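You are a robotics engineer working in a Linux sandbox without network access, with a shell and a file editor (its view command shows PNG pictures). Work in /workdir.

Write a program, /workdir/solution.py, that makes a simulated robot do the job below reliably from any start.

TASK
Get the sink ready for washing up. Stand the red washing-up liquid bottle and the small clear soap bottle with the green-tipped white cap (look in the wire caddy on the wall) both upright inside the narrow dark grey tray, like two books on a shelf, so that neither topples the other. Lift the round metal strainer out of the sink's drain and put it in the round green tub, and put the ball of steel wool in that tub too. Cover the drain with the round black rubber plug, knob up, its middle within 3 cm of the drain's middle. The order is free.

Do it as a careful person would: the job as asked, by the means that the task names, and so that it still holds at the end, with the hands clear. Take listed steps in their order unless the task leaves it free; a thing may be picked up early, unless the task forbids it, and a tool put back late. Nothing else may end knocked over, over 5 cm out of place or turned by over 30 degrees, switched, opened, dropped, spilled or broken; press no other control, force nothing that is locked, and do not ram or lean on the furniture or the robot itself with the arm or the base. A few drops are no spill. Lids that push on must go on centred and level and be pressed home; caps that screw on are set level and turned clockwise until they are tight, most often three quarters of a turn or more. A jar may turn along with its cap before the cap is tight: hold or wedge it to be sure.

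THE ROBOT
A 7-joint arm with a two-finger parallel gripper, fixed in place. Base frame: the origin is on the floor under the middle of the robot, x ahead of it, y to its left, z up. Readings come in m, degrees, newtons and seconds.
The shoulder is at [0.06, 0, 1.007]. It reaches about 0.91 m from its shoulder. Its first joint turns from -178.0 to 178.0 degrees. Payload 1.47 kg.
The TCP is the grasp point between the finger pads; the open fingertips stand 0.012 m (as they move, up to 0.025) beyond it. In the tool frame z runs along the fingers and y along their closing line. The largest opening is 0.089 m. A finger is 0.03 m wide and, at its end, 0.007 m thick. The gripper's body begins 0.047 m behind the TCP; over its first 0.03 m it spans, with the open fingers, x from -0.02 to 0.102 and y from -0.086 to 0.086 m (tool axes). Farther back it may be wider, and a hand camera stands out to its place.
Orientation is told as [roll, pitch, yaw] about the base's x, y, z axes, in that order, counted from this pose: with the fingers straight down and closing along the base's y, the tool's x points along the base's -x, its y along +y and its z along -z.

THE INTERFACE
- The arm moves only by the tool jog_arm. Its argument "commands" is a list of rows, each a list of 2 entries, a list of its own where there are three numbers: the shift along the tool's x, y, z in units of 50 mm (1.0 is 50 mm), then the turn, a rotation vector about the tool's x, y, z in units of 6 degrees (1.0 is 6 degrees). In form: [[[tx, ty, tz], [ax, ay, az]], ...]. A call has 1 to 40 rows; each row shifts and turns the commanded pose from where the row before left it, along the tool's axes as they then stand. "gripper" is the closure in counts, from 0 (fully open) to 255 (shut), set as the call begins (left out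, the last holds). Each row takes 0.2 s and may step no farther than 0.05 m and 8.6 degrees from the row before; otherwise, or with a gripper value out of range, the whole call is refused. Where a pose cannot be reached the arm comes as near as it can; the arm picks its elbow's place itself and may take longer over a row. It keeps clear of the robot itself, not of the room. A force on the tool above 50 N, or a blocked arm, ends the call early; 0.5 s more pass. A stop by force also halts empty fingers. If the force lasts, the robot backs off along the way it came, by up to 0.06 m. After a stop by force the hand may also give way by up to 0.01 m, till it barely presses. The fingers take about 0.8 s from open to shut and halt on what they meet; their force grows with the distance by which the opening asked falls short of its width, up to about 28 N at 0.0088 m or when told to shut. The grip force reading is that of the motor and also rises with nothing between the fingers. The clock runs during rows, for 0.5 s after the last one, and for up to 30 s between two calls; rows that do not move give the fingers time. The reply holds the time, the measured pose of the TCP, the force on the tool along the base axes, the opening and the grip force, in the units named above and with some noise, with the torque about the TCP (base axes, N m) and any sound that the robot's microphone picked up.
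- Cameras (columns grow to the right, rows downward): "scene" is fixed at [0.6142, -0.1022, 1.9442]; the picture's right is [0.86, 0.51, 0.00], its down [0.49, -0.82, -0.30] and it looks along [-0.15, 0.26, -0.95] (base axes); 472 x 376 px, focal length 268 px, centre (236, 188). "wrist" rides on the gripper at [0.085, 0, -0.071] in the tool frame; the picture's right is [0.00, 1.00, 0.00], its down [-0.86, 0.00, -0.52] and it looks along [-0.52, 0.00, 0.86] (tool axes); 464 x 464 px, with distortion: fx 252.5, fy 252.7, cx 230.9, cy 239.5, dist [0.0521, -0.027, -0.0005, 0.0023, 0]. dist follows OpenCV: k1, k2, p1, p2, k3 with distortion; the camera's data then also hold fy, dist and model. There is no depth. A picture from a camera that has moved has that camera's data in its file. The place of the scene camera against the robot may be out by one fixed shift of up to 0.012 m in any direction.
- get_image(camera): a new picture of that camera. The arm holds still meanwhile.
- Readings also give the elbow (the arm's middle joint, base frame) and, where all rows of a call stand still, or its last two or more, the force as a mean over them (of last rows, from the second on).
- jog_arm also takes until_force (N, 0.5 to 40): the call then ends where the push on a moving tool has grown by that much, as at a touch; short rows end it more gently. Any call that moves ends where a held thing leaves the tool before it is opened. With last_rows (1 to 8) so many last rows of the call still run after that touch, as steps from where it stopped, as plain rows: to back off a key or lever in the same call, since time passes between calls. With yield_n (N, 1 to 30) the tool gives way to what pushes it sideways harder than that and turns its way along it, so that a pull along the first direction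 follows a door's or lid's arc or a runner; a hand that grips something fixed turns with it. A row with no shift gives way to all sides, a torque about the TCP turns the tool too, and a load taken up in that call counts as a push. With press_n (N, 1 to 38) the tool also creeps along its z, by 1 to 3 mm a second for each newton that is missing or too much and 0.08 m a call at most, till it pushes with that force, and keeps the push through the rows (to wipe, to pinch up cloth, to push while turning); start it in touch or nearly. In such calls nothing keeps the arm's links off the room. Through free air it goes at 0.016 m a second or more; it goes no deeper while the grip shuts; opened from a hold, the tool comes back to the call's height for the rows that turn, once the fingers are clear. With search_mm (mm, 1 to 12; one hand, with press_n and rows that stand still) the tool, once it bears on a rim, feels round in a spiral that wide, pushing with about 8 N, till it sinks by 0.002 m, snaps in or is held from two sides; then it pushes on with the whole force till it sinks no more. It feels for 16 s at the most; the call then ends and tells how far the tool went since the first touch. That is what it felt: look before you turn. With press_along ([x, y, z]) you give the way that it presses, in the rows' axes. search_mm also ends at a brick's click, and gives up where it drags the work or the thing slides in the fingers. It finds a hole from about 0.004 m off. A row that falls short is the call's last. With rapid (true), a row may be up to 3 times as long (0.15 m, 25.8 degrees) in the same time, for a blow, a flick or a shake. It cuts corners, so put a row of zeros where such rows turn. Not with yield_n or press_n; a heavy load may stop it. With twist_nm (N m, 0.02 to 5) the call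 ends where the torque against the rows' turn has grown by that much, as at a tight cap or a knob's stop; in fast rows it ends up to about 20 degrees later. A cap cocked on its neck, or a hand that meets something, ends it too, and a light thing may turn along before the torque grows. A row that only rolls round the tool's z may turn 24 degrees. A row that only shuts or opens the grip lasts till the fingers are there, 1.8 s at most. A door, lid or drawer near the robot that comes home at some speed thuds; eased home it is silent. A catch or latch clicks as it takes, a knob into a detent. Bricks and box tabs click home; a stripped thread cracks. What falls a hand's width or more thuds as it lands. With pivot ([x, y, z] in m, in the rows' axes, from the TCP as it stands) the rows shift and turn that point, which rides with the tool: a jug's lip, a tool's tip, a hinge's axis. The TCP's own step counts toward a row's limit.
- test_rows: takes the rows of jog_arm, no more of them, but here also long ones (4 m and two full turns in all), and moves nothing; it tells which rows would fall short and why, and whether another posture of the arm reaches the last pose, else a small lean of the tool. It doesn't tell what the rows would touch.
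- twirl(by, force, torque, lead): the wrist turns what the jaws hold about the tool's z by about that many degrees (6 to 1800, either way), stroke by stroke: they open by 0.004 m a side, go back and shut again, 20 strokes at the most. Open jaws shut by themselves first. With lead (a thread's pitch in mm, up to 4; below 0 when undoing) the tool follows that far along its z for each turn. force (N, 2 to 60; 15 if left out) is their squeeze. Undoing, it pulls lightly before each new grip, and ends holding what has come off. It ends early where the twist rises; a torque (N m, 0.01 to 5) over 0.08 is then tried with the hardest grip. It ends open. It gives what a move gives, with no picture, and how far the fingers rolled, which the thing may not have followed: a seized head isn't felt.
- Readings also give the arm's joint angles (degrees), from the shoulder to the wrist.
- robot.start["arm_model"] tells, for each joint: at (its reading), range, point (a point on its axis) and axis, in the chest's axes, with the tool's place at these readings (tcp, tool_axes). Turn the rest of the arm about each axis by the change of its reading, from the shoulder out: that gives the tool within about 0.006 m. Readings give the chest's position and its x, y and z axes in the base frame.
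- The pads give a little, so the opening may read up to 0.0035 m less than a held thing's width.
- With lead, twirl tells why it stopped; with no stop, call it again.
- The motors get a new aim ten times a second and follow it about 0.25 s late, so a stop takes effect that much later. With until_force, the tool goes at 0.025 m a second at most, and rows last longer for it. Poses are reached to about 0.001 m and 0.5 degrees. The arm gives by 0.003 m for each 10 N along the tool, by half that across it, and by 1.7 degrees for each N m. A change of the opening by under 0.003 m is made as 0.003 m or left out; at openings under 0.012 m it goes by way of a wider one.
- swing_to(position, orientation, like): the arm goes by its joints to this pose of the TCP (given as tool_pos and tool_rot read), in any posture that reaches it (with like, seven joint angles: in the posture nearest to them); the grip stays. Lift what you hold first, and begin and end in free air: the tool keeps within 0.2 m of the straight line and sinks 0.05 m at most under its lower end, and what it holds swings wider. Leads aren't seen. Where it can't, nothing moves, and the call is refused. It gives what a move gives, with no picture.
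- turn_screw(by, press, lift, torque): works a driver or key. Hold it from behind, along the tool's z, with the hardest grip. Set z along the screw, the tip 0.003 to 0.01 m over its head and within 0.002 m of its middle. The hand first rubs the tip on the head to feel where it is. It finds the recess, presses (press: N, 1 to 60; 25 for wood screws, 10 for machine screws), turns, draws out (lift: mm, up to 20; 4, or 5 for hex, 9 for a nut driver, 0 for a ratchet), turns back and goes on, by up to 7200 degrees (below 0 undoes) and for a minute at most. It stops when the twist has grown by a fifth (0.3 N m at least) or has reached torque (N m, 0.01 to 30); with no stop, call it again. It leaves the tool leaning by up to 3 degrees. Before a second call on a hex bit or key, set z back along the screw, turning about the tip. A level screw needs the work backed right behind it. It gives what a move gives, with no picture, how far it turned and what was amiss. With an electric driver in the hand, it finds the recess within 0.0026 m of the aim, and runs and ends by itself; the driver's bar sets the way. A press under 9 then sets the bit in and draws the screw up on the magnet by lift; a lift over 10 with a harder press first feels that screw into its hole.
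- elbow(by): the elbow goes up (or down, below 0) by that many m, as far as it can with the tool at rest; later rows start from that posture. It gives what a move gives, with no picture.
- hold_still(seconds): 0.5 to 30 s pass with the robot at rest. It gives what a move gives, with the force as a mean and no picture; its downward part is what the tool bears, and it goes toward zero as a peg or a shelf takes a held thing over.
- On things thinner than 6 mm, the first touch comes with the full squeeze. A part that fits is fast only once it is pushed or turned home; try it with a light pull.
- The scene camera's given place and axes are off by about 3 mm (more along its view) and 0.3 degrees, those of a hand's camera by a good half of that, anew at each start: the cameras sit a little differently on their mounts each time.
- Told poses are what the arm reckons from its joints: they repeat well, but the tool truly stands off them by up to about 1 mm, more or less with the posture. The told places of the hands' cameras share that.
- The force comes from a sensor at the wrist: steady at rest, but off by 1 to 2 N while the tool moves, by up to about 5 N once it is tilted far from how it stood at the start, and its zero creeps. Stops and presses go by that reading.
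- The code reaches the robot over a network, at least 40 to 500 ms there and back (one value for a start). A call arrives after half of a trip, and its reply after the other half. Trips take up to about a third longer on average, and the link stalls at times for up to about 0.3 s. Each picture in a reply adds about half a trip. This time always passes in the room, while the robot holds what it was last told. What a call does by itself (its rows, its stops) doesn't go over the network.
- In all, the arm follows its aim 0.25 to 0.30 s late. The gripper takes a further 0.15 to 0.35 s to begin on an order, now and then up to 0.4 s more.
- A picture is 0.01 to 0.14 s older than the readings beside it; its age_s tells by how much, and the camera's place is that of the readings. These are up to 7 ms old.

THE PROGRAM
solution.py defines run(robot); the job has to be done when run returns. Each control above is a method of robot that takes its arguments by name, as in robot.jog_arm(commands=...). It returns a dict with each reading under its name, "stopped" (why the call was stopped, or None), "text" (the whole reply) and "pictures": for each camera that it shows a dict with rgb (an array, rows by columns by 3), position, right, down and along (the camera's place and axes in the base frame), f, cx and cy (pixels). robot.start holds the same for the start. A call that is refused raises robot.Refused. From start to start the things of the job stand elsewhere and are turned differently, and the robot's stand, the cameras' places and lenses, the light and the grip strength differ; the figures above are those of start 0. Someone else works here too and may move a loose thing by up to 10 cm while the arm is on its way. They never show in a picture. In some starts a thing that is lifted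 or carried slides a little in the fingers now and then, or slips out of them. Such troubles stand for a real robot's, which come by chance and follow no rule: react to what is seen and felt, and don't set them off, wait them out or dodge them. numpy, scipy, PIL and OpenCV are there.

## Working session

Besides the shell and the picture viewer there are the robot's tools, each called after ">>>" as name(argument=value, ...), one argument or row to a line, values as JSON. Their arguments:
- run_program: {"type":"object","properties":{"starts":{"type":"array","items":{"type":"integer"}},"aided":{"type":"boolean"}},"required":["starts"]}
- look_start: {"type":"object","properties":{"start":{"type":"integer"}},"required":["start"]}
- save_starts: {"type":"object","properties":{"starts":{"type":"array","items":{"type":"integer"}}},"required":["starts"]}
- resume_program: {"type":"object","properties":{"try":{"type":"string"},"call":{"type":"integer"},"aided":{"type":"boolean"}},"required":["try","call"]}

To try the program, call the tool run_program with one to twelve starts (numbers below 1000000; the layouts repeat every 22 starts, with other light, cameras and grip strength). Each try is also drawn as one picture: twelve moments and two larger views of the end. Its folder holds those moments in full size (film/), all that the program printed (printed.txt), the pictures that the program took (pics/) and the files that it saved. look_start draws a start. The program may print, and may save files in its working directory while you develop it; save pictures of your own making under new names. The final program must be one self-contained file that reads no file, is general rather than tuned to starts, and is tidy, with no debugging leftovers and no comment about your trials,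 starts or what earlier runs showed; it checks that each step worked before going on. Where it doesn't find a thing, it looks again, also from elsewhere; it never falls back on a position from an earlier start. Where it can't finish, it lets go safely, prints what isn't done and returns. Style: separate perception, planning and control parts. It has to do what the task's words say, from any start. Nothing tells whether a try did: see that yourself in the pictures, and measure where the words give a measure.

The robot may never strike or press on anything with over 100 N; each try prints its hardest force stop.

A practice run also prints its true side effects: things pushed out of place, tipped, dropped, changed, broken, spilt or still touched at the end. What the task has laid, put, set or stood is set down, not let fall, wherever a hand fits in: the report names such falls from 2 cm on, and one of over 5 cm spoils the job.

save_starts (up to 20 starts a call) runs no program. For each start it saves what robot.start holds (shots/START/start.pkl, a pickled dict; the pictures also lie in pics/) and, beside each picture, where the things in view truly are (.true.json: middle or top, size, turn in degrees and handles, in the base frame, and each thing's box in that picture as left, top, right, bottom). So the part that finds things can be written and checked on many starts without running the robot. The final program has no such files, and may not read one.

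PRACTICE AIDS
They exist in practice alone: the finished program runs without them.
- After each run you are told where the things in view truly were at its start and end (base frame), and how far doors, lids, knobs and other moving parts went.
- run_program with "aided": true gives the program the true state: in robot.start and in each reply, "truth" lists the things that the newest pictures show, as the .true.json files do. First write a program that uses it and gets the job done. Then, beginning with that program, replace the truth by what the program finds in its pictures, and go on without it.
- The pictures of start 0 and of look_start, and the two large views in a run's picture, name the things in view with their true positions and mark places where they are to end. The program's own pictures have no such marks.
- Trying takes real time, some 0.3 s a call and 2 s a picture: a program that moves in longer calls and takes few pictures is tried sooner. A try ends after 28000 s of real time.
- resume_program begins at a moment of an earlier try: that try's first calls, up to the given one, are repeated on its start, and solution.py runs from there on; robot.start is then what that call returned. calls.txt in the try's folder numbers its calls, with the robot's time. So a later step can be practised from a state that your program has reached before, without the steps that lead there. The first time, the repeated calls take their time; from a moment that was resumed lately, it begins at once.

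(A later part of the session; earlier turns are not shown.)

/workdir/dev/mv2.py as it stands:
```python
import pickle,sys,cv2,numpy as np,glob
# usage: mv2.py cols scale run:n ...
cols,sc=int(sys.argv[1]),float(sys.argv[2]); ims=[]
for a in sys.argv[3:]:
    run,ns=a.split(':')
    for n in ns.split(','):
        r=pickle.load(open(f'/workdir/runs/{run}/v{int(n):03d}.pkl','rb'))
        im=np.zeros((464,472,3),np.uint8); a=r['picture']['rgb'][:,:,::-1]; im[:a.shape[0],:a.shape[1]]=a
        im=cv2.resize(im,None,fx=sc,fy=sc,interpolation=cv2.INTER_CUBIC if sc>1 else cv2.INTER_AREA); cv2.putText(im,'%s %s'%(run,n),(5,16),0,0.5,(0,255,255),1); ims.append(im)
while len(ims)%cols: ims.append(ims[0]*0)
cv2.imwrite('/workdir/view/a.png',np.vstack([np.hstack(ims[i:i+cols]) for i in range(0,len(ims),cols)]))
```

>>> run_program(
  starts=[15,18,21,23,24,25,26,27],
  aided=true,
)

```text
start 15: the program ran to its end; ended at 905 s after 509 calls; force stops 0; side effects: sink plug tipped; strainer was dropped, not set down; drain strainer was let fall 23 cm into its place; picture: runs/021_start15/film.png
truly, at the start (base frame, m): washing-up liquid bottle middle [0.365, -0.519, 0.921], turned 79.0 degrees; door tray top [0.608, -0.4, 0.824], turned -65.0 degrees; dish soap bottle middle [0.852, 0.113, 0.995], turned 20.0 degrees; drain strainer middle [0.647, 0.047, 0.629], turned -90.0 degrees; small plastic tub middle [0.451, -0.701, 0.852], turned -62.0 degrees; steel scourer middle [0.6, -0.61, 0.835], turned -90.0 degrees; sink plug middle [0.406, -0.327, 0.836], turned 12.0 degrees; plug hole top [0.647, 0.047, 0.654], turned -90.0 degrees
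truly, at the end (base frame, m): washing-up liquid bottle middle [0.588, -0.359, 0.925], turned 115.0 degrees; door tray top [0.608, -0.4, 0.824], turned -65.0 degrees; dish soap bottle middle [0.629, -0.444, 0.875], turned -65.0 degrees; drain strainer middle [0.613, -0.005, 0.669], turned 122.0 degrees; small plastic tub middle [0.451, -0.701, 0.852], turned -61.0 degrees; steel scourer middle [0.47, -0.732, 0.839], turned -82.0 degrees; sink plug middle [0.641, 0.044, 0.683], turned 106.0 degrees; plug hole top [0.647, 0.047, 0.654], turned -90.0 degrees; cap of the red washing-up liquid bottle middle [0.588, -0.359, 1.022], turned 115.0 degrees; soap bottle cap middle [0.629, -0.444, 0.932], turned -65.0 degrees; storage tray middle [0.608, -0.4, 0.861], turned -65.0 degrees; swivel spout middle [0.726, -0.157, 0.958], turned to 41.0 degrees (shut 41.0, open 0.0); wire utensil holder middle [0.772, -0.422, 0.935], turned -90.0 degrees; microfibre towel middle [0.83, -0.227, 1.189], its own corners [[0.843, -0.171, 1.033], [0.844, -0.28, 1.072], [0.818, -0.268, 1.079], [0.817, -0.197, 1.063]], 6% lying open; mixer lever middle [0.8, -0.09, 1.071], turned to -0.0 degrees (shut 0.0, open 24.0); cutting board middle [0.878, -0.45, 0.949], turned -90.0 degrees
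truly, parts that move: swivel spout turns from 41 (shut) to 0 (open) degrees: 41 at the start, 41 to 41 on the way, 41 at the end; filter tap knob turns from 0 (shut) to 90 (open) degrees: -0 at the start, -0 to -0 on the way, -0 at the end; mixer lever turns from 0 (shut) to 24 (open) degrees: -0 at the start, -0 to -0 on the way, -0 at the end; hot-cold swing of the mixer lever turns from 41 (shut) to -41 (open) degrees: 41 at the start, 41 to 41 on the way, 41 at the end; top drawer of the right unit slides from 0 (shut) to 455 (open) mm: 0 at the start, 0 to 0 on the way, 0 at the end
Not done: put the strainer in the tub (the strainer doesn't stay put).
Not done: cover the drain with the plug (the plug isn't to be seen).

start 18: the program ran to its end; ended at 555 s after 313 calls; force stops 0; side effects: sink plug was dropped, not set down; picture: runs/021_start18/film.png
truly, at the start (base frame, m): washing-up liquid bottle middle [0.257, -0.539, 0.921], turned -124.0 degrees; door tray top [0.422, -0.398, 0.824], turned 90.0 degrees; dish soap bottle middle [0.745, 0.1, 0.995], turned -90.0 degrees; drain strainer middle [0.547, 0.047, 0.629], turned -90.0 degrees; small plastic tub middle [0.345, -0.726, 0.852], turned 87.0 degrees; steel scourer middle [0.5, -0.61, 0.835], turned -90.0 degrees; sink plug middle [0.284, -0.358, 0.835], turned 14.0 degrees; plug hole top [0.547, 0.047, 0.654], turned -90.0 degrees; rubber band middle [0.666, -0.12, 1.026]; rubber band middle [0.669, -0.117, 1.025]; rubber band middle [0.674, -0.113, 1.025]; mixer lever middle [0.7, -0.09, 1.071], turned to -0.0 degrees (shut 0.0, open 24.0); rubber band end middle [0.629, -0.184, 0.985]; rubber band middle [0.677, -0.11, 1.025]; rubber band middle [0.68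, -0.107, 1.025]; rubber band middle [0.683, -0.105, 1.024]
truly, at the end (base frame, m): washing-up liquid bottle middle [0.422, -0.443, 0.925], turned -91.0 degrees; door tray top [0.422, -0.398, 0.824], turned 90.0 degrees; dish soap bottle middle [0.423, -0.35, 0.875], turned -90.0 degrees; drain strainer middle [0.355, -0.717, 0.852], turned -175.0 degrees; small plastic tub middle [0.342, -0.732, 0.852], turned 87.0 degrees; steel scourer middle [0.322, -0.764, 0.839], turned -105.0 degrees; sink plug middle [0.424, -0.226, 0.838], turned 33.0 degrees; plug hole top [0.547, 0.047, 0.654], turned -90.0 degrees; cap of the red washing-up liquid bottle middle [0.422, -0.443, 1.022], turned -91.0 degrees; soap bottle cap middle [0.423, -0.35, 0.932], turned -90.0 degrees; storage tray middle [0.422, -0.398, 0.861], turned 90.0 degrees; swivel spout middle [0.626, -0.157, 0.958], turned to 41.0 degrees (shut 41.0, open 0.0); wire utensil holder middle [0.672, -0.422, 0.935], turned -90.0 degrees; microfibre towel middle [0.73, -0.227, 1.189], its own corners [[0.743, -0.171, 1.033], [0.744, -0.28, 1.072], [0.718, -0.268, 1.079], [0.717, -0.197, 1.063]], 6% lying open; mixer lever middle [0.7, -0.09, 1.071], turned to -0.0 degrees (shut 0.0, open 24.0)
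truly, parts that move: mixer lever turns from 0 (shut) to 24 (open) degrees: -0 at the start, -0 to -0 on the way, -0 at the end; swivel spout turns from 41 (shut) to 0 (open) degrees: 41 at the start, 41 to 41 on the way, 41 at the end; filter tap knob turns from 0 (shut) to 90 (open) degrees: -0 at the start, -0 to -0 on the way, -0 at the end; hot-cold swing of the mixer lever turns from 41 (shut) to -41 (open) degrees: 41 at the start, 41 to 41 on the way, 41 at the end; top drawer of the right unit slides from 0 (shut) to 455 (open) mm: 0 at the start, 0 to 0 on the way, 0 at the end
Not done: cover the drain with the plug (the plug doesn't stay put).

start 21: the program ran to its end; ended at 396 s after 232 calls; force stops 0; side effects: sink plug tipped; sink plug was dropped, not set down; picture: runs/021_start21/film.png
truly, at the start (base frame, m): washing-up liquid bottle middle [0.377, -0.511, 0.921], turned -167.0 degrees; door tray top [0.63, -0.416, 0.824], turned 86.0 degrees; dish soap bottle middle [0.845, 0.1, 0.995], turned -90.0 degrees; drain strainer middle [0.647, 0.047, 0.629], turned -90.0 degrees; small plastic tub middle [0.412, -0.71, 0.852], turned -72.0 degrees; steel scourer middle [0.6, -0.61, 0.835], turned -90.0 degrees; sink plug middle [0.45, -0.369, 0.835], turned 20.0 degrees; plug hole top [0.647, 0.047, 0.654], turned -90.0 degrees; cap of the red washing-up liquid bottle middle [0.377, -0.511, 1.018], turned -167.0 degrees
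truly, at the end (base frame, m): washing-up liquid bottle middle [0.628, -0.46, 0.925], turned -94.0 degrees; door tray top [0.63, -0.416, 0.824], turned 86.0 degrees; dish soap bottle middle [0.634, -0.367, 0.875], turned -96.0 degrees; drain strainer middle [0.403, -0.699, 0.852], turned -157.0 degrees; small plastic tub middle [0.412, -0.71, 0.852], turned -72.0 degrees; steel scourer middle [0.424, -0.731, 0.839], turned -146.0 degrees; sink plug middle [0.683, 0.142, 0.676], turned -54.0 degrees; plug hole top [0.647, 0.047, 0.654], turned -90.0 degrees; cap of the red washing-up liquid bottle middle [0.629, -0.46, 1.022], turned -94.0 degrees; soap bottle cap middle [0.634, -0.367, 0.932], turned -96.0 degrees; storage tray middle [0.63, -0.416, 0.861], turned 86.0 degrees; wire utensil holder middle [0.772, -0.422, 0.935], turned -90.0 degrees; swivel spout middle [0.726, -0.157, 0.958], turned to 41.0 degrees (shut 41.0, open 0.0); microfibre towel middle [0.83, -0.227, 1.189], its own corners [[0.843, -0.171, 1.033], [0.844, -0.28, 1.072], [0.818, -0.268, 1.079], [0.817, -0.197, 1.063]], 6% lying open; cutting board middle [0.878, -0.45, 0.949], turned -90.0 degrees; mixer lever middle [0.8, -0.09, 1.071], turned to -0.0 degrees (shut 0.0, open 24.0)
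truly, parts that move: swivel spout turns from 41 (shut) to 0 (open) degrees: 41 at the start, 41 to 41 on the way, 41 at the end; filter tap knob turns from 0 (shut) to 90 (open) degrees: -0 at the start, -0 to -0 on the way, -0 at the end; mixer lever turns from 0 (shut) to 24 (open) degrees: -0 at the start, -0 to -0 on the way, -0 at the end; hot-cold swing of the mixer lever turns from 41 (shut) to -41 (open) degrees: 41 at the start, 41 to 41 on the way, 41 at the end; top drawer of the right unit slides from 0 (shut) to 455 (open) mm: 0 at the start, 0 to 0 on the way, 0 at the end; second drawer of the right unit slides from 0 (shut) to 455 (open) mm: 0 at the start, 0 to 0 on the way, 0 at the end
Not done: cover the drain with the plug (the plug can't be reached).

start 23: the program ran to its end; ended at 632 s after 307 calls; force stops 0; side effects: strainer was dropped, not set down; drain strainer was let fall 12 cm into its place; picture: runs/021_start23/film.png
truly, at the start (base frame, m): washing-up liquid bottle middle [0.358, -0.505, 0.921], turned 10.0 degrees; door tray top [0.536, -0.378, 0.824], turned 99.0 degrees; dish soap bottle middle [0.795, 0.1, 0.995], turned -90.0 degrees; drain strainer middle [0.597, 0.047, 0.629], turned -90.0 degrees; small plastic tub middle [0.384, -0.685, 0.852], turned -33.0 degrees; steel scourer middle [0.55, -0.61, 0.835], turned -90.0 degrees; sink plug middle [0.354, -0.348, 0.835], turned -67.0 degrees; plug hole top [0.597, 0.047, 0.654], turned -90.0 degrees; dish brush middle [0.756, 0.189, 1.222], turned -90.0 degrees; mixer lever middle [0.75, -0.09, 1.071], turned to -0.0 degrees (shut 0.0, open 24.0); rubber band middle [0.716, -0.12, 1.026]; rubber band middle [0.719, -0.117, 1.025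]; rubber band middle [0.724, -0.113, 1.025]; rubber band middle [0.727, -0.11, 1.025]; rubber band middle [0.73, -0.107, 1.025]; rubber band middle [0.733, -0.105, 1.024]
truly, at the end (base frame, m): washing-up liquid bottle middle [0.542, -0.427, 0.925], turned 90.0 degrees; door tray top [0.541, -0.377, 0.824], turned 96.0 degrees; dish soap bottle middle [0.53, -0.325, 0.875], turned -78.0 degrees; drain strainer middle [0.451, -0.307, 0.833], turned -91.0 degrees; small plastic tub middle [0.384, -0.685, 0.852], turned -33.0 degrees; steel scourer middle [0.405, -0.699, 0.839], turned -32.0 degrees; sink plug middle [0.598, 0.046, 0.669], turned -13.0 degrees; plug hole top [0.597, 0.047, 0.654], turned -90.0 degrees; cap of the red washing-up liquid bottle middle [0.542, -0.427, 1.022], turned 90.0 degrees; soap bottle cap middle [0.53, -0.325, 0.932], turned -78.0 degrees; storage tray middle [0.541, -0.377, 0.861], turned 96.0 degrees; rubber band end middle [0.679, -0.184, 0.985]; swivel spout middle [0.676, -0.157, 0.958], turned to 41.0 degrees (shut 41.0, open 0.0); rubber band middle [0.716, -0.12, 1.026]; rubber band middle [0.719, -0.117, 1.025]; microfibre towel middle [0.78, -0.227, 1.189], its own corners [[0.793, -0.171, 1.033], [0.794, -0.28, 1.072], [0.768, -0.268, 1.079], [0.767, -0.197, 1.063]], 6% lying open
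truly, parts that move: mixer lever turns from 0 (shut) to 24 (open) degrees: -0 at the start, -0 to -0 on the way, -0 at the end; swivel spout turns from 41 (shut) to 0 (open) degrees: 41 at the start, 41 to 41 on the way, 41 at the end; hot-cold swing of the mixer lever turns from 41 (shut) to -41 (open) degrees: 41 at the start, 41 to 41 on the way, 41 at the end; filter tap knob turns from 0 (shut) to 90 (open) degrees: -0 at the start, -0 to -0 on the way, -0 at the end
Not done: put the strainer in the tub (the strainer doesn't stay put).

start 24: the program ran to its end; ended at 532 s after 348 calls; force stops 0; side effects: sink plug tipped; sink plug was dropped, not set down; picture: runs/021_start24/film.png
truly, at the start (base frame, m): washing-up liquid bottle middle [0.357, -0.571, 0.921], turned 89.0 degrees; door tray top [0.475, -0.449, 0.824], turned 114.0 degrees; dish soap bottle middle [0.745, 0.05, 0.995], turned -90.0 degrees; drain strainer middle [0.547, -0.003, 0.629], turned -90.0 degrees; small plastic tub middle [0.317, -0.722, 0.852], turned -18.0 degrees; steel scourer middle [0.5, -0.66, 0.835], turned -90.0 degrees; sink plug middle [0.316, -0.446, 0.835], turned -85.0 degrees; plug hole top [0.547, -0.003, 0.654], turned -90.0 degrees; cap of the red washing-up liquid bottle middle [0.357, -0.571, 1.018], turned 89.0 degrees
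truly, at the end (base frame, m): washing-up liquid bottle middle [0.456, -0.41, 0.925], turned 114.0 degrees; door tray top [0.475, -0.449, 0.824], turned 114.0 degrees; dish soap bottle middle [0.495, -0.493, 0.875], turned 120.0 degrees; drain strainer middle [0.305, -0.712, 0.857], turned -144.0 degrees; small plastic tub middle [0.316, -0.726, 0.852], turned -17.0 degrees; steel scourer middle [0.327, -0.762, 0.839], turned -115.0 degrees; sink plug middle [0.473, -0.129, 0.677], turned 29.0 degrees; plug hole top [0.547, -0.003, 0.654], turned -90.0 degrees; cap of the red washing-up liquid bottle middle [0.456, -0.41, 1.022], turned 114.0 degrees; soap bottle cap middle [0.495, -0.493, 0.932], turned 120.0 degrees; storage tray middle [0.475, -0.449, 0.861], turned 114.0 degrees; rubber band end middle [0.629, -0.234, 0.985]; swivel spout middle [0.626, -0.207, 0.958], turned to 41.0 degrees (shut 41.0, open 0.0); rubber band middle [0.666, -0.17, 1.026]; wire utensil holder middle [0.672, -0.472, 0.935], turned -90.0 degrees; microfibre towel middle [0.73, -0.277, 1.189], its own corners [[0.743, -0.221, 1.033], [0.744, -0.33, 1.072], [0.718, -0.318, 1.079], [0.717, -0.247, 1.063]], 6% lying open
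truly, parts that move: swivel spout turns from 41 (shut) to 0 (open) degrees: 41 at the start, 41 to 41 on the way, 41 at the end; filter tap knob turns from 0 (shut) to 90 (open) degrees: -0 at the start, -0 to -0 on the way, -0 at the end; mixer lever turns from 0 (shut) to 24 (open) degrees: -0 at the start, -0 to -0 on the way, -0 at the end; hot-cold swing of the mixer lever turns from 41 (shut) to -41 (open) degrees: 41 at the start, 41 to 41 on the way, 41 at the end; top drawer of the right unit slides from 0 (shut) to 455 (open) mm: 0 at the start, 0 to 0 on the way, 0 at the end
Not done: cover the drain with the plug (the plug isn't to be seen).

start 25: the program ran to its end; ended at 331 s after 185 calls; force stops 0; side effects: none; picture: runs/021_start25/film.png
truly, at the start (base frame, m): washing-up liquid bottle middle [0.28, -0.569, 0.921], turned -32.0 degrees; door tray top [0.51, -0.423, 0.824], turned -93.0 degrees; dish soap bottle middle [0.757, 0.039, 0.995], turned 1.0 degrees; drain strainer middle [0.547, -0.003, 0.629], turned -90.0 degrees; small plastic tub middle [0.291, -0.721, 0.852], turned 0.0 degrees; steel scourer middle [0.476, -0.702, 0.835], turned 0.0 degrees; sink plug middle [0.28, -0.402, 0.835], turned 80.0 degrees; plug hole top [0.547, -0.003, 0.654], turned -90.0 degrees; cap of the red washing-up liquid bottle middle [0.28, -0.569, 1.018], turned -32.0 degrees; rubber band end middle [0.629, -0.234, 0.985]
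truly, at the end (base frame, m): washing-up liquid bottle middle [0.511, -0.38, 0.925], turned 87.0 degrees; dish soap bottle middle [0.51, -0.473, 0.875], turned -88.0 degrees; drain strainer middle [0.292, -0.724, 0.837], turned -59.0 degrees; small plastic tub middle [0.291, -0.721, 0.852], turned 0.0 degrees; steel scourer middle [0.525, -0.772, 0.835], turned -2.0 degrees; sink plug middle [0.548, -0.001, 0.669], turned 141.0 degrees; plug hole top [0.547, -0.003, 0.654], turned -90.0 degrees; cap of the red washing-up liquid bottle middle [0.511, -0.38, 1.022], turned 87.0 degrees; soap bottle cap middle [0.51, -0.473, 0.932], turned -88.0 degrees; storage tray middle [0.51, -0.423, 0.861], turned -93.0 degrees; swivel spout middle [0.626, -0.207, 0.958], turned to 41.0 degrees (shut 41.0, open 0.0); microfibre towel middle [0.73, -0.277, 1.189], its own corners [[0.743, -0.221, 1.033], [0.744, -0.33, 1.072], [0.718, -0.318, 1.079], [0.717, -0.247, 1.063]], 6% lying open; wire utensil holder middle [0.672, -0.472, 0.935], turned -90.0 degrees; mixer lever middle [0.7, -0.14, 1.071], turned to -0.0 degrees (shut 0.0, open 24.0); cutting board middle [0.778, -0.5, 0.949], turned -90.0 degrees; lace curtain middle [0.811, -0.528, 1.293], its own corners [[0.804, -0.296, 1.083], [0.809, -0.76, 1.084], [0.811, -0.755, 1.503], [0.8, -0.3, 1.503]], 4% lying open
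truly, parts that move: swivel spout turns from 41 (shut) to 0 (open) degrees: 41 at the start, 41 to 41 on the way, 41 at the end; filter tap knob turns from 0 (shut) to 90 (open) degrees: -0 at the start, -0 to -0 on the way, -0 at the end; mixer lever turns from 0 (shut) to 24 (open) degrees: -0 at the start, -0 to -0 on the way, -0 at the end; hot-cold swing of the mixer lever turns from 41 (shut) to -41 (open) degrees: 41 at the start, 41 to 41 on the way, 41 at the end; top drawer of the right unit slides from 0 (shut) to 455 (open) mm: 0 at the start, 0 to 0 on the way, 0 at the end
Not done: put the steel wool in the tub (the wool can't be reached).

start 26: the program ran to its end; ended at 488 s after 300 calls; force stops 0; side effects: washing up liquid tipped; washing up liquid was dropped, not set down; picture: runs/021_start26/film.png
truly, at the start (base frame, m): washing-up liquid bottle middle [0.329, -0.487, 0.921], turned 12.0 degrees; door tray top [0.578, -0.382, 0.824], turned -83.0 degrees; dish soap bottle middle [0.815, 0.098, 0.995], turned 82.0 degrees; drain strainer middle [0.597, 0.047, 0.629], turned -90.0 degrees; small plastic tub middle [0.43, -0.69, 0.852], turned -90.0 degrees; steel scourer middle [0.55, -0.61, 0.835], turned -90.0 degrees; sink plug middle [0.425, -0.355, 0.835], turned 76.0 degrees; plug hole top [0.597, 0.047, 0.654], turned -90.0 degrees; rubber band middle [0.716, -0.12, 1.026]; rubber band middle [0.719, -0.117, 1.025]; rubber band middle [0.724, -0.113, 1.025]; rubber band end middle [0.679, -0.184, 0.985]; rubber band middle [0.727, -0.11, 1.025]; swivel spout middle [0.676, -0.157, 0.958], turned to 41.0 degrees (shut 41.0, open 0.0); rubber band middle [0.73, -0.107, 1.025]; rubber band middle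 [0.733, -0.105, 1.024]
truly, at the end (base frame, m): washing-up liquid bottle middle [0.072, -0.512, 0.025], turned 84.0 degrees; door tray top [0.578, -0.382, 0.824], turned -83.0 degrees; dish soap bottle middle [0.57, -0.332, 0.875], turned 87.0 degrees; drain strainer middle [0.417, -0.686, 0.86], turned -149.0 degrees; small plastic tub middle [0.434, -0.694, 0.852], turned -88.0 degrees; steel scourer middle [0.47, -0.709, 0.845], turned 111.0 degrees; sink plug middle [0.597, 0.05, 0.669], turned 127.0 degrees; plug hole top [0.597, 0.047, 0.654], turned -90.0 degrees; soap bottle cap middle [0.57, -0.332, 0.932], turned 87.0 degrees; rubber band end middle [0.679, -0.184, 0.985]; swivel spout middle [0.676, -0.157, 0.958], turned to 41.0 degrees (shut 41.0, open 0.0); storage tray middle [0.578, -0.382, 0.861], turned -83.0 degrees; rubber band end middle [0.699, -0.146, 0.959]; microfibre towel middle [0.78, -0.227, 1.189], its own corners [[0.793, -0.171, 1.033], [0.794, -0.28, 1.072], [0.768, -0.268, 1.079], [0.767, -0.197, 1.063]], 6% lying open; mixer lever middle [0.75, -0.09, 1.071], turned to -0.0 degrees (shut 0.0, open 24.0); wire utensil holder middle [0.722, -0.422, 0.935], turned -90.0 degrees
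truly, parts that move: swivel spout turns from 41 (shut) to 0 (open) degrees: 41 at the start, 41 to 41 on the way, 41 at the end; mixer lever turns from 0 (shut) to 24 (open) degrees: -0 at the start, -0 to -0 on the way, -0 at the end; top drawer of the right unit slides from 0 (shut) to 455 (open) mm: 0 at the start, 0 to 0 on the way, 0 at the end
Not done: stand the red bottle in the tray (the red isn't to be seen).

start 27: the program ran to its end; ended at 330 s after 166 calls; force stops 0; side effects: none; picture: runs/021_start27/film.png
truly, at the start (base frame, m): washing-up liquid bottle middle [0.289, -0.475, 0.921], turned 166.0 degrees; door tray top [0.502, -0.432, 0.824], turned -85.0 degrees; dish soap bottle middle [0.745, 0.15, 0.995], turned -90.0 degrees; drain strainer middle [0.547, 0.097, 0.629], turned -90.0 degrees; small plastic tub middle [0.292, -0.621, 0.852], turned -113.0 degrees; steel scourer middle [0.454, -0.687, 0.835], turned 25.0 degrees; sink plug middle [0.334, -0.341, 0.835], turned -81.0 degrees; plug hole top [0.547, 0.097, 0.654], turned -90.0 degrees; cap of the red washing-up liquid bottle middle [0.289, -0.475, 1.018], turned 166.0 degrees
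truly, at the end (base frame, m): washing-up liquid bottle middle [0.506, -0.477, 0.925], turned -85.0 degrees; door tray top [0.502, -0.432, 0.824], turned -85.0 degrees; dish soap bottle middle [0.497, -0.382, 0.875], turned -87.0 degrees; drain strainer middle [0.28, -0.614, 0.851], turned -142.0 degrees; small plastic tub middle [0.292, -0.621, 0.852], turned -113.0 degrees; steel scourer middle [0.303, -0.652, 0.839], turned 26.0 degrees; sink plug middle [0.55, 0.097, 0.669], turned -16.0 degrees; plug hole top [0.547, 0.097, 0.654], turned -90.0 degrees; cap of the red washing-up liquid bottle middle [0.506, -0.477, 1.022], turned -85.0 degrees; soap bottle cap middle [0.497, -0.382, 0.932], turned -87.0 degrees; storage tray middle [0.502, -0.432, 0.861], turned -85.0 degrees; wire utensil holder middle [0.672, -0.372, 0.935], turned -90.0 degrees; swivel spout middle [0.626, -0.107, 0.958], turned to 41.0 degrees (shut 41.0, open 0.0); microfibre towel middle [0.73, -0.177, 1.189], its own corners [[0.743, -0.121, 1.033], [0.744, -0.23, 1.072], [0.718, -0.218, 1.079], [0.717, -0.147, 1.063]], 6% lying open; cutting board middle [0.778, -0.4, 0.949], turned -90.0 degrees; rubber band middle [0.666, -0.07, 1.026]
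truly, parts that move: mixer lever turns from 0 (shut) to 24 (open) degrees: -0 at the start, -0 to -0 on the way, -0 at the end; swivel spout turns from 41 (shut) to 0 (open) degrees: 41 at the start, 41 to 41 on the way, 41 at the end; hot-cold swing of the mixer lever turns from 41 (shut) to -41 (open) degrees: 41 at the start, 41 to 41 on the way, 41 at the end; top drawer of the right unit slides from 0 (shut) to 455 (open) mm: 0 at the start, 0 to 0 on the way, 0 at the end; second drawer of the right unit slides from 0 (shut) to 455 (open) mm: 0 at the start, 0 to 0 on the way, 0 at the end; filter tap knob turns from 0 (shut) to 90 (open) degrees: -0 at the start, -0 to -0 on the way, -0 at the end
```

```bash
cd /workdir; grep -v -e pic -e 'find ' runs/021_start26/log.txt | cut -c1-200 | head -48; echo; grep -v -e pic -e 'find ' runs/021_start25/log.txt | cut -c1-170 | head -30
```

```text
   5.4 room err -0.6 2.6 0.0 yaw -0.2
  14.5 soap True err 0.8 1.9 -0.5 yaw 10.0 tilt 0
  14.5 searched soap
  20.7 order wool soap red strainer plug 1 cpu 6.6
  37.0 grasp wool az -91 lean 25 err 1.3 -1.1 0.0
  43.7    jog_arm [0.5517, -0.6045, 0.8503] w 0.05 F [0.2, -0.2, 0.2]  
  47.8 DROP wool [-0.046 -0.656  0.915]
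  52.4    jog_arm [0.5475, -0.607, 0.9158] w 0.0 F [0.0, -0.2, 0.3]  
  52.4 SETBACK in line_up the wool slipped
  52.4 SETBACK in place the wool slipped
  55.0    REST wool [0.458, -0.584, 0.84] tilt 116
  62.4 order wool soap red strainer plug 1 cpu 6.5
  77.9 grasp wool az -126 lean 20 err 2.9 1.3 -5.0 truetilt 116
  85.3    jog_arm [0.464, -0.5779, 0.8488] w 0.0411 F [0.0, -0.2, 0.1]  
  94.5 lined wool az -32 lean 30 held err -3.5 0.9 -5.5 truetilt 119 tilt 10.0
 101.9 lowered True -3.3 mm
 104.1    REST wool [0.463, -0.707, 0.845] tilt 117
 106.3 placed wool cpu 0.7
 111.3 order soap red strainer plug 1 cpu 0.7
 123.8 grasp soap az 28 lean 42 err -0.7 1.3 -0.5 yaw 10.0
 130.7    jog_arm [0.8089, 0.0965, 1.0619] w 0.0316 F [0.1, -0.2, 0.7]  
 141.8 lined soap az 32 lean 42 held err 0.4 1.2 0.5 yaw 10.0 truetilt 1 tilt 0.1
 153.7    jog_arm [0.5653, -0.3329, 0.9434] w 0.0316 F [-0.1, -0.2, 0.7]  stopped in row 11: TOUCH's l
 153.7 lowered True 0.5 mm
 156.1    REST soap [0.57, -0.332, 0.875] tilt 0
 158.3 placed soap cpu 0.5
 163.8 order red strainer plug 1 cpu 0.0
 171.5 grasp red az -91 lean 25 err 2.1 0.3 0.5 yaw 1.6
 178.4    jog_arm [0.3311, -0.4838, 1.0362] w 0.0299 F [-0.1, -0.2, 0.4]  
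 183.1    jog_arm [0.3312, -0.4833, 1.1317] w 0.0 F [0.0, -0.3, 0.1]  stopped in row 16: the held thing left the tool; the commanded pose is now the measured one
 185.7    REST red [0.072, -0.512, 0.025] tilt 90
 192.1 order red strainer plug 1 cpu 0.0
 228.4 SETBACK in search the red isn't to be seen
 234.5 order red strainer plug 1 cpu 0.0
 273.4 SETBACK in search the red isn't to be seen
 279.5 order red strainer plug 1 cpu 0.0
 315.8 SETBACK in search the red isn't to be seen
 321.7 order red strainer plug 1 cpu 0.0
 357.4 SETBACK in search the red isn't to be seen
 363.5 order red strainer plug 1 cpu 0.0
 398.4 SETBACK in search the red isn't to be seen
 404.2 order strainer plug 1 cpu 0.0
 414.3 grasp strainer az 15 lean 20 err -1.4 2.5 0.0
 421.2    jog_arm [0.5917, 0.047, 0.6485] w 0.0075 F [1.7, -2.4, -0.1]  
 429.9 lined strainer az -47 lean 20 held err -0.9 -0.1 1.4 truetilt 1 tilt 0.1
 434.6    TRUTH tub [0.428, -0.692, 0.852] -> [0.434, -0.694, 0.852] yaw -89.0 -88.0 tilt 0
 434.6    TRUTH wool [0.463, -0.707, 0.845] -> [0.47, -0.709, 0.845] yaw 112.0 111.0 tilt 117
 434.6    jog_arm [0.4129, -0.6832, 0.8807] w 0.0075 F [0.2, -0.1, 0.3]  stopped in row 16: TOUCH's l

   5.0 room err 0.8 0.5 0.0 yaw 0.4
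  14.5 soap True err 1.0 -0.4 -0.5 yaw -5.0 tilt 0
  14.5 searched soap
  21.0 order wool soap red strainer plug -1 cpu 6.5
  36.8    TRUTH wool [0.476, -0.702, 0.835] -> [0.525, -0.772, 0.835] yaw 0.0 -2.0 tilt 0
  42.2 searched wool
  42.2 SETBACK in close_in the wool can't be reached
  47.5 order soap red wool strainer plug -1 cpu 6.3
  65.8 grasp soap az 43 lean 48 err -0.8 -1.4 -0.5 yaw -5.0
  73.1    jog_arm [0.7517, 0.0325, 1.0607] w 0.0312 F [-0.6, 0.0, 0.4]  
  84.0 lined soap az -46 lean 48 held err -2.5 0.5 -0.5 yaw -4.6 truetilt 1 tilt 0.1
  96.5    jog_arm [0.5025, -0.4674, 0.9408] w 0.0312 F [-0.7, 0.6, 0.9]  stopped in row 12: TOUCH's l
  96.5 lowered True -0.9 mm
  99.0    REST soap [0.51, -0.473, 0.875] tilt 0
 101.2 placed soap cpu 0.5
 106.4 order red wool strainer plug 1 cpu 2.2
 117.9 grasp red az -129 lean 25 err 2.1 1.9 0.5 yaw 0.0
 125.2    jog_arm [0.2845, -0.5643, 1.0368] w 0.0303 F [0.6, 0.1, 0.3]  
 136.2 lined red az -10 lean 25 held err -1.0 1.2 0.8 yaw 0.4 tilt 0.0
 148.9    jog_arm [0.5064, -0.3783, 1.0416] w 0.0303 F [-0.5, 0.2, 0.5]  stopped in row 11: TOUCH's l
 148.9 lowered True 0.8 mm
 151.1    REST red [0.511, -0.38, 0.925] tilt 0
 153.3 placed red cpu 0.7
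 157.8 order wool strainer plug 1 cpu 0.0
 165.1 SETBACK in close_in the wool can't be reached
 173.6 order wool strainer plug 1 cpu 0.0
 173.6 SETBACK in close_in the wool can't be reached
 178.8 order wool strainer plug 1 cpu 0.0
 178.8 SETBACK in close_in the wool can't be reached
 184.1 order wool strainer plug 1 cpu 0.0
```

View /workdir/runs/021_start26/film.png

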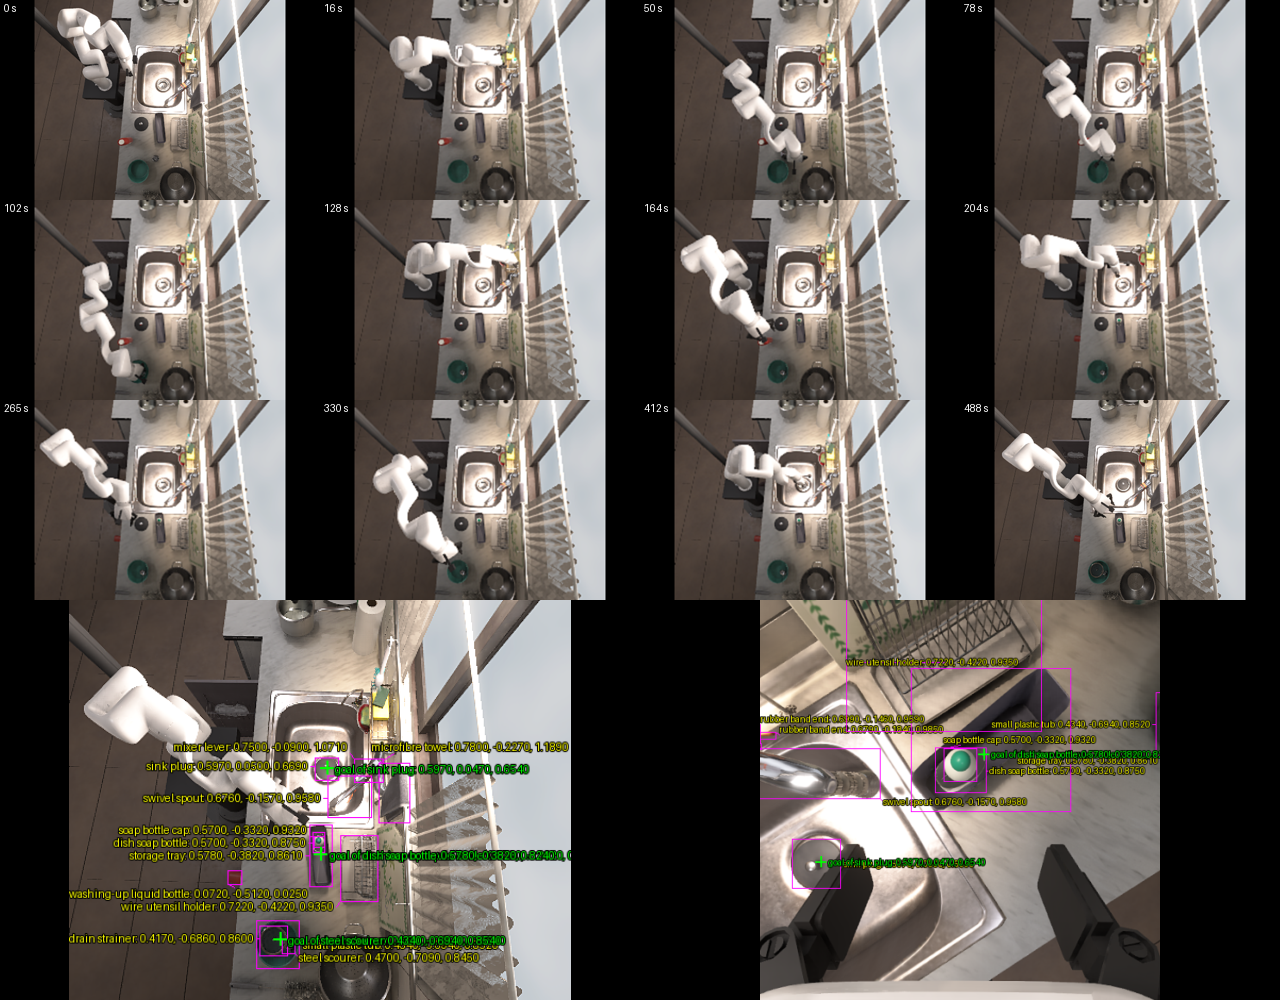

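```bash
cd /workdir; for s in 15 18 21 23 24; do echo == $s; sed -n '/DROP/,$p' runs/021_start$s/log.txt | grep -v -e 'find tray' -e 'find tub' -e order | cut -c1-130 | head -26; done; grep -n pic runs/021_start25/log.txt | sed -n 7,11p
```

```text
== 15
 216.8 DROP strainer [-0.112 -0.218  0.926]
 222.2    jog_arm [0.5362, -0.1693, 0.9263] w 0.0 F [-0.5, 0.5, -0.2]  
 222.2 SETBACK in line_up the strainer slipped
 222.2 SETBACK in place the strainer slipped
 224.9    REST strainer [0.61, -0.005, 0.669] tilt 173
 227.3   pic 28 free_hand/release
 227.3     find strainer 0.04 sup 0.00 vis 1.00 err -72.5 -141.1 4.0 truetilt 173
 233.5   pic 29 survey
 233.5     find plug 0.04 sup 0.87 vis 1.00 err 1.6 0.3 -0.5 truetilt 1
 241.2   pic 30 search
 241.2     find strainer 0.22 sup 0.07 vis 1.00 err -88.0 -112.2 4.0 truetilt 173
 245.4   pic 31 search
 245.4     find strainer 0.04 sup 0.19 vis 1.00 err 36.6 53.2 -40.0 truetilt 173
 248.4   pic 32 search
 248.4     find strainer 0.30 sup 0.79 vis 1.00 err 2.5 4.8 4.0 truetilt 173
 248.4 searched strainer
 255.1   pic 33 pick/close_in/is_at
 255.1     find strainer 0.04 sup 0.74 vis 1.00 err 3.0 -2.1 4.0 truetilt 173
 259.0   pic 34 pick/close_in/is_at
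 259.0     find strainer 0.04 sup 0.57 vis 1.00 err 0.7 -4.0 4.0 truetilt 173
 259.0 grasp strainer az -50 lean 25 err 0.7 -4.0 4.0 truetilt 173
 261.8    jog_arm [0.6081, -0.0031, 0.7122] w 0.0319 F [-1.0, 0.7, 0.7]  stopped in row 7: TOUCH's li
 265.2 SETBACK in pick the fingers missed the strainer
 273.1   pic 35 survey
 273.1     find plug 0.04 sup 0.88 vis 1.00 err 1.5 0.2 -0.5 truetilt 1
 282.1   pic 36 pick/close_in/is_at
== 18
 230.2 DROP plug [-0.128 -0.277  1.02 ]
 235.4    jog_arm [0.4173, -0.2294, 1.0205] w 0.0 F [-0.2, 0.6, 0.2]  
 235.4 SETBACK in line_up the plug slipped
 235.4 SETBACK in place the plug slipped
 237.8    REST plug [0.424, -0.226, 0.838] tilt 0
 240.0   pic 34 free_hand/release
 240.0     find plug 0.04 sup 0.68 vis 1.00 err 0.2 -0.2 -2.5
 245.2   pic 35 survey
 245.2     find plug 0.04 sup 0.00 vis 0.32 err 1.0 0.6 -2.5
 245.2     find plug 0.24 sup 0.70 vis 0.33 err 1.0 -0.0 -2.5
 252.8   pic 36 pick/close_in/is_at
 252.8     find plug 0.04 sup 0.19 vis 1.00 err 0.2 -0.2 -2.5
 258.4   pic 37 pick/close_in/search
 258.4     find plug 0.22 sup 0.68 vis 1.00 err -0.1 -0.7 -2.5
 258.4 searched plug
 264.2   pic 38 pick/close_in/is_at
 264.2     find plug 0.04 sup 0.22 vis 1.00 err 0.1 -0.2 -2.5
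 269.8   pic 39 pick/close_in/search
 269.8     find plug 0.22 sup 0.69 vis 1.00 err -0.1 -0.7 -2.5
 269.8 searched plug
 275.4   pic 40 pick/close_in/is_at
 275.4     find plug 0.04 sup 0.24 vis 1.00 err 0.3 -0.2 -2.5
 281.0   pic 41 pick/close_in/search
 281.0     find plug 0.22 sup 0.70 vis 1.00 err -0.0 -0.6 -2.5
 281.0 searched plug
 286.7   pic 42 pick/close_in/is_at
== 21
 242.3 DROP plug [-0.108 -0.231  0.972]
 249.0    jog_arm [0.542, -0.1826, 0.9722] w 0.0 F [0.2, 0.1, -0.1]  
 249.0 SETBACK in line_up the plug slipped
 249.0 SETBACK in place the plug slipped
 251.4    REST plug [0.683, 0.142, 0.676] tilt 145
 253.7   pic 34 free_hand/release
 253.7     find plug 0.04 sup 0.00 vis 1.00 err -159.6 -305.7 -0.5 truetilt 145
 258.0   pic 35 survey
 262.4   pic 36 search
 262.4     find plug 0.22 sup 0.08 vis 1.00 err -156.9 -373.2 -0.5 truetilt 145
 264.3   pic 37 search
 264.3     find plug 0.30 sup 0.00 vis 1.00 err 3.8 1.5 -0.5 truetilt 145
 267.2   pic 38 search
 267.2     find plug 0.45 sup 0.38 vis 0.59 err -14.0 -484.2 159.5 truetilt 145
 269.2   pic 39 search
 269.2     find plug 0.45 sup 0.31 vis 0.96 err -314.9 -845.6 159.5 truetilt 145
 272.6   pic 40 search
 272.6     find plug 0.22 sup 0.06 vis 1.00 err -49.8 -311.3 -0.5 truetilt 145
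 276.1   pic 41 search
 276.1     find plug 0.30 sup 0.04 vis 1.00 err -49.9 -118.8 -0.5 truetilt 145
 279.0   pic 42 search
 279.0     find plug 0.45 sup 0.34 vis 0.44 err 18.6 -472.3 159.5 truetilt 145
 281.6   pic 43 search
 281.6     find plug 0.45 sup 0.32 vis 0.72 err -296.5 -852.2 159.5 truetilt 145
 287.7   pic 44 search
 287.7     find plug 0.22 sup 0.00 vis 1.00 err -156.4 -248.1 -0.5 truetilt 145
== 23
 212.2 DROP strainer [-0.134 -0.327  1.07 ]
 218.5    jog_arm [0.4645, -0.2806, 1.0696] w 0.0 F [0.4, 0.1, -0.4]  
 218.5 SETBACK in line_up the strainer slipped
 218.5 SETBACK in place the strainer slipped
 221.1    REST strainer [0.485, -0.286, 0.915] tilt 1
 223.5   pic 28 free_hand/release
 223.5     find strainer 0.04 sup 0.71 vis 1.00 err -19.5 18.4 -82.0 truetilt 1
 228.6   pic 29 survey
 228.6     find plug 0.04 sup 0.93 vis 1.00 err 0.9 -1.4 0.5
 235.4    TRUTH soap [0.528, -0.33, 0.876] -> [0.525, -0.326, 0.875] yaw -78.0 -76.0 tilt 0
 235.4    TRUTH strainer [0.485, -0.286, 0.915] -> [0.463, -0.287, 0.889] yaw -113.0 -101.0 tilt 50
 235.4    TRUTH strainer [0.463, -0.287, 0.889] -> [0.466, -0.276, 0.883] yaw -101.0 -105.0 tilt 44
 235.4   pic 30 pick/close_in/is_at
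 235.4     find strainer 0.04 sup 0.20 vis 1.00 err 10.7 19.4 -50.0 truetilt 44
 238.4    TRUTH soap [0.525, -0.326, 0.875] -> [0.53, -0.325, 0.875] yaw -76.0 -78.0 tilt 0
 238.4    TRUTH strainer [0.466, -0.276, 0.883] -> [0.451, -0.307, 0.833] yaw -105.0 -91.0 tilt 0
 238.4    TRUTH tray [0.536, -0.378, 0.861] -> [0.541, -0.377, 0.861] yaw 99.0 96.0 tilt 0
 240.8   pic 31 pick/close_in/search
 240.8     find strainer 0.22 sup 0.75 vis 1.00 err 1.5 -3.5 0.0
 240.8 searched strainer
 248.0   pic 32 pick/close_in/is_at
 248.0     find strainer 0.04 sup 0.35 vis 1.00 err -10.4 9.2 0.0
 254.7   pic 33 pick/close_in/search
 254.7     find strainer 0.22 sup 0.61 vis 1.00 err -0.0 -2.0 0.0
 254.7 searched strainer
 261.3   pic 34 pick/close_in/is_at
== 24
 239.6 DROP plug [-0.081 -0.14   0.903]
 245.4    jog_arm [0.4727, -0.1423, 0.9033] w 0.0 F [0.3, -0.5, -0.7]  
 245.4 SETBACK in line_up the plug slipped
 245.4 SETBACK in place the plug slipped
 247.8    REST plug [0.473, -0.129, 0.677] tilt 150
 250.0   pic 37 free_hand/release
 250.0     find plug 0.04 sup 0.00 vis 1.00 err 1.8 0.0 -1.5 truetilt 150
 255.0   pic 38 survey
 262.5   pic 39 search
 262.5     find plug 0.22 sup 0.02 vis 1.00 err 83.7 97.6 -1.5 truetilt 150
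 264.1   pic 40 search
 264.1     find plug 0.30 sup 0.01 vis 1.00 err 63.6 115.4 -1.5 truetilt 150
 266.7   pic 41 search
 266.7     find plug 0.45 sup 0.32 vis 0.51 err -4.4 -244.8 158.5 truetilt 150
 269.4   pic 42 search
 269.4     find plug 0.45 sup 0.26 vis 1.00 err -175.5 -591.1 158.5 truetilt 150
 273.8   pic 43 search
 273.8     find plug 0.22 sup 0.01 vis 0.91 err 80.9 99.6 -1.5 truetilt 150
 276.7   pic 44 search
 276.7     find plug 0.30 sup 0.00 vis 0.80 err 2.9 0.8 -1.5 truetilt 150
 280.4   pic 45 search
 280.4     find plug 0.45 sup 0.37 vis 0.39 err 18.2 -244.6 158.5 truetilt 150
 282.2   pic 46 search
 282.2     find plug 0.45 sup 0.41 vis 0.72 err -178.0 -592.7 158.5 truetilt 150
 288.6   pic 47 search
 288.6     find plug 0.22 sup 0.00 vis 1.00 err -2.5 1.0 -1.5 truetilt 150
19:  21.0   pic 7 survey
26:  33.6   pic 8 pick/close_in/is_at
29:  36.8   pic 9 pick/close_in/is_at
31:  42.2   pic 10 pick/close_in/search
35:  42.2 SETBACK in pick the wool can't be reached
```

```bash
cd /workdir; python3 dev/mv2.py 4 0.85 021_start25:7,10 021_start18:36,37 021_start23:28,32 021_start15:33 021_start24:37; echo; grep -h -B0 -E 'left the tool' runs/*/log.txt | wc -l; for f in runs/*/log.txt; do grep -H -A3 -E 'left the tool' $f | grep -E 'left|REST' | cut -c1-110 | sed 's/runs.//;s/.log.txt//' ; done | head -60
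```

```text
27
008_start10:  85.3    jog_arm [0.2926, -0.4197, 1.0675] w 0.0 F [0.1, -0.3, -0.3]  stopped in row
008_start10:  86.3    swing_to [0.2926, -0.4197, 1.0671] w 0.0 F [0.2, -0.1, -0.3]  the held thin
010_start11:  92.5    jog_arm [0.7423, 0.145, 1.1294] w 0.0 F [-0.2, -0.2, 0.0]  stopped in row 1
010_start11-  95.0    REST soap [0.751, 0.161, 0.995] tilt 0
010_start11: 184.2    swing_to [0.3914, -0.3937, 1.1503] w 0.0 F [-0.2, 0.0, 0.3]  the held thing
010_start11- 186.9    REST red [0.43, -0.406, 0.921] tilt 21
010_start7: 115.3    swing_to [0.4113, -0.4774, 1.1687] w 0.0 F [4.5, 3.8, -0.3]  the held thing 
010_start7- 118.2    REST red [0.358, -0.51, 0.921] tilt 0
011_start10:  99.4    jog_arm [0.2923, -0.4189, 1.0846] w 0.0059 F [0.2, -0.2, -0.2]  stopped in 
011_start10- 101.8    REST red [0.292, -0.422, 0.921] tilt 0
012_start23: 159.2    jog_arm [0.3586, -0.5046, 1.0724] w 0.0 F [-0.1, 0.9, -0.1]  stopped in row
012_start23- 162.0    REST red [0.359, -0.506, 0.921] tilt 0
012_start28:  58.6    jog_arm [0.6498, 0.0463, 1.1336] w 0.0 F [-0.2, 0.4, 0.1]  stopped in row 7
012_start28-  61.4    REST soap [0.452, 0.056, 0.68] tilt 88
012_start31: 106.8    jog_arm [0.658, 0.1972, 1.134] w 0.0 F [-0.3, 0.4, -0.7]  stopped in row 6:
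012_start31- 109.7    REST soap [0.597, 0.284, 0.681] tilt 88
016_start28: 173.1    jog_arm [0.3636, -0.7799, 0.9343] w 0.026 F [-0.7, 0.3, 0.5]  stopped in ro
016_start28- 175.9    REST wool [0.323, -0.768, 0.845] tilt 60
018_start8:  54.1    swing_to [0.6929, -0.0746, 0.9659] w 0.0232 F [1.6, -1.5, 4.3]  the held thi
018_start8-  56.9    REST wool [0.647, -0.037, 0.84] tilt 116
019_start9:  98.1    jog_arm [0.7419, 0.1982, 1.1167] w 0.0 F [-0.2, 0.0, 0.0]  stopped in row 10
019_start9- 100.9    REST soap [0.747, 0.203, 0.995] tilt 0
020_start18: 107.4    swing_to [0.368, -0.3109, 1.1574] w 0.0 F [0.1, 0.7, -0.1]  the held thing 
020_start18- 110.0    REST red [0.25, -0.281, 0.846] tilt 92
021_start26: 183.1    jog_arm [0.3312, -0.4833, 1.1317] w 0.0 F [0.0, -0.3, 0.1]  stopped in row 
021_start26- 185.7    REST red [0.072, -0.512, 0.025] tilt 90
```

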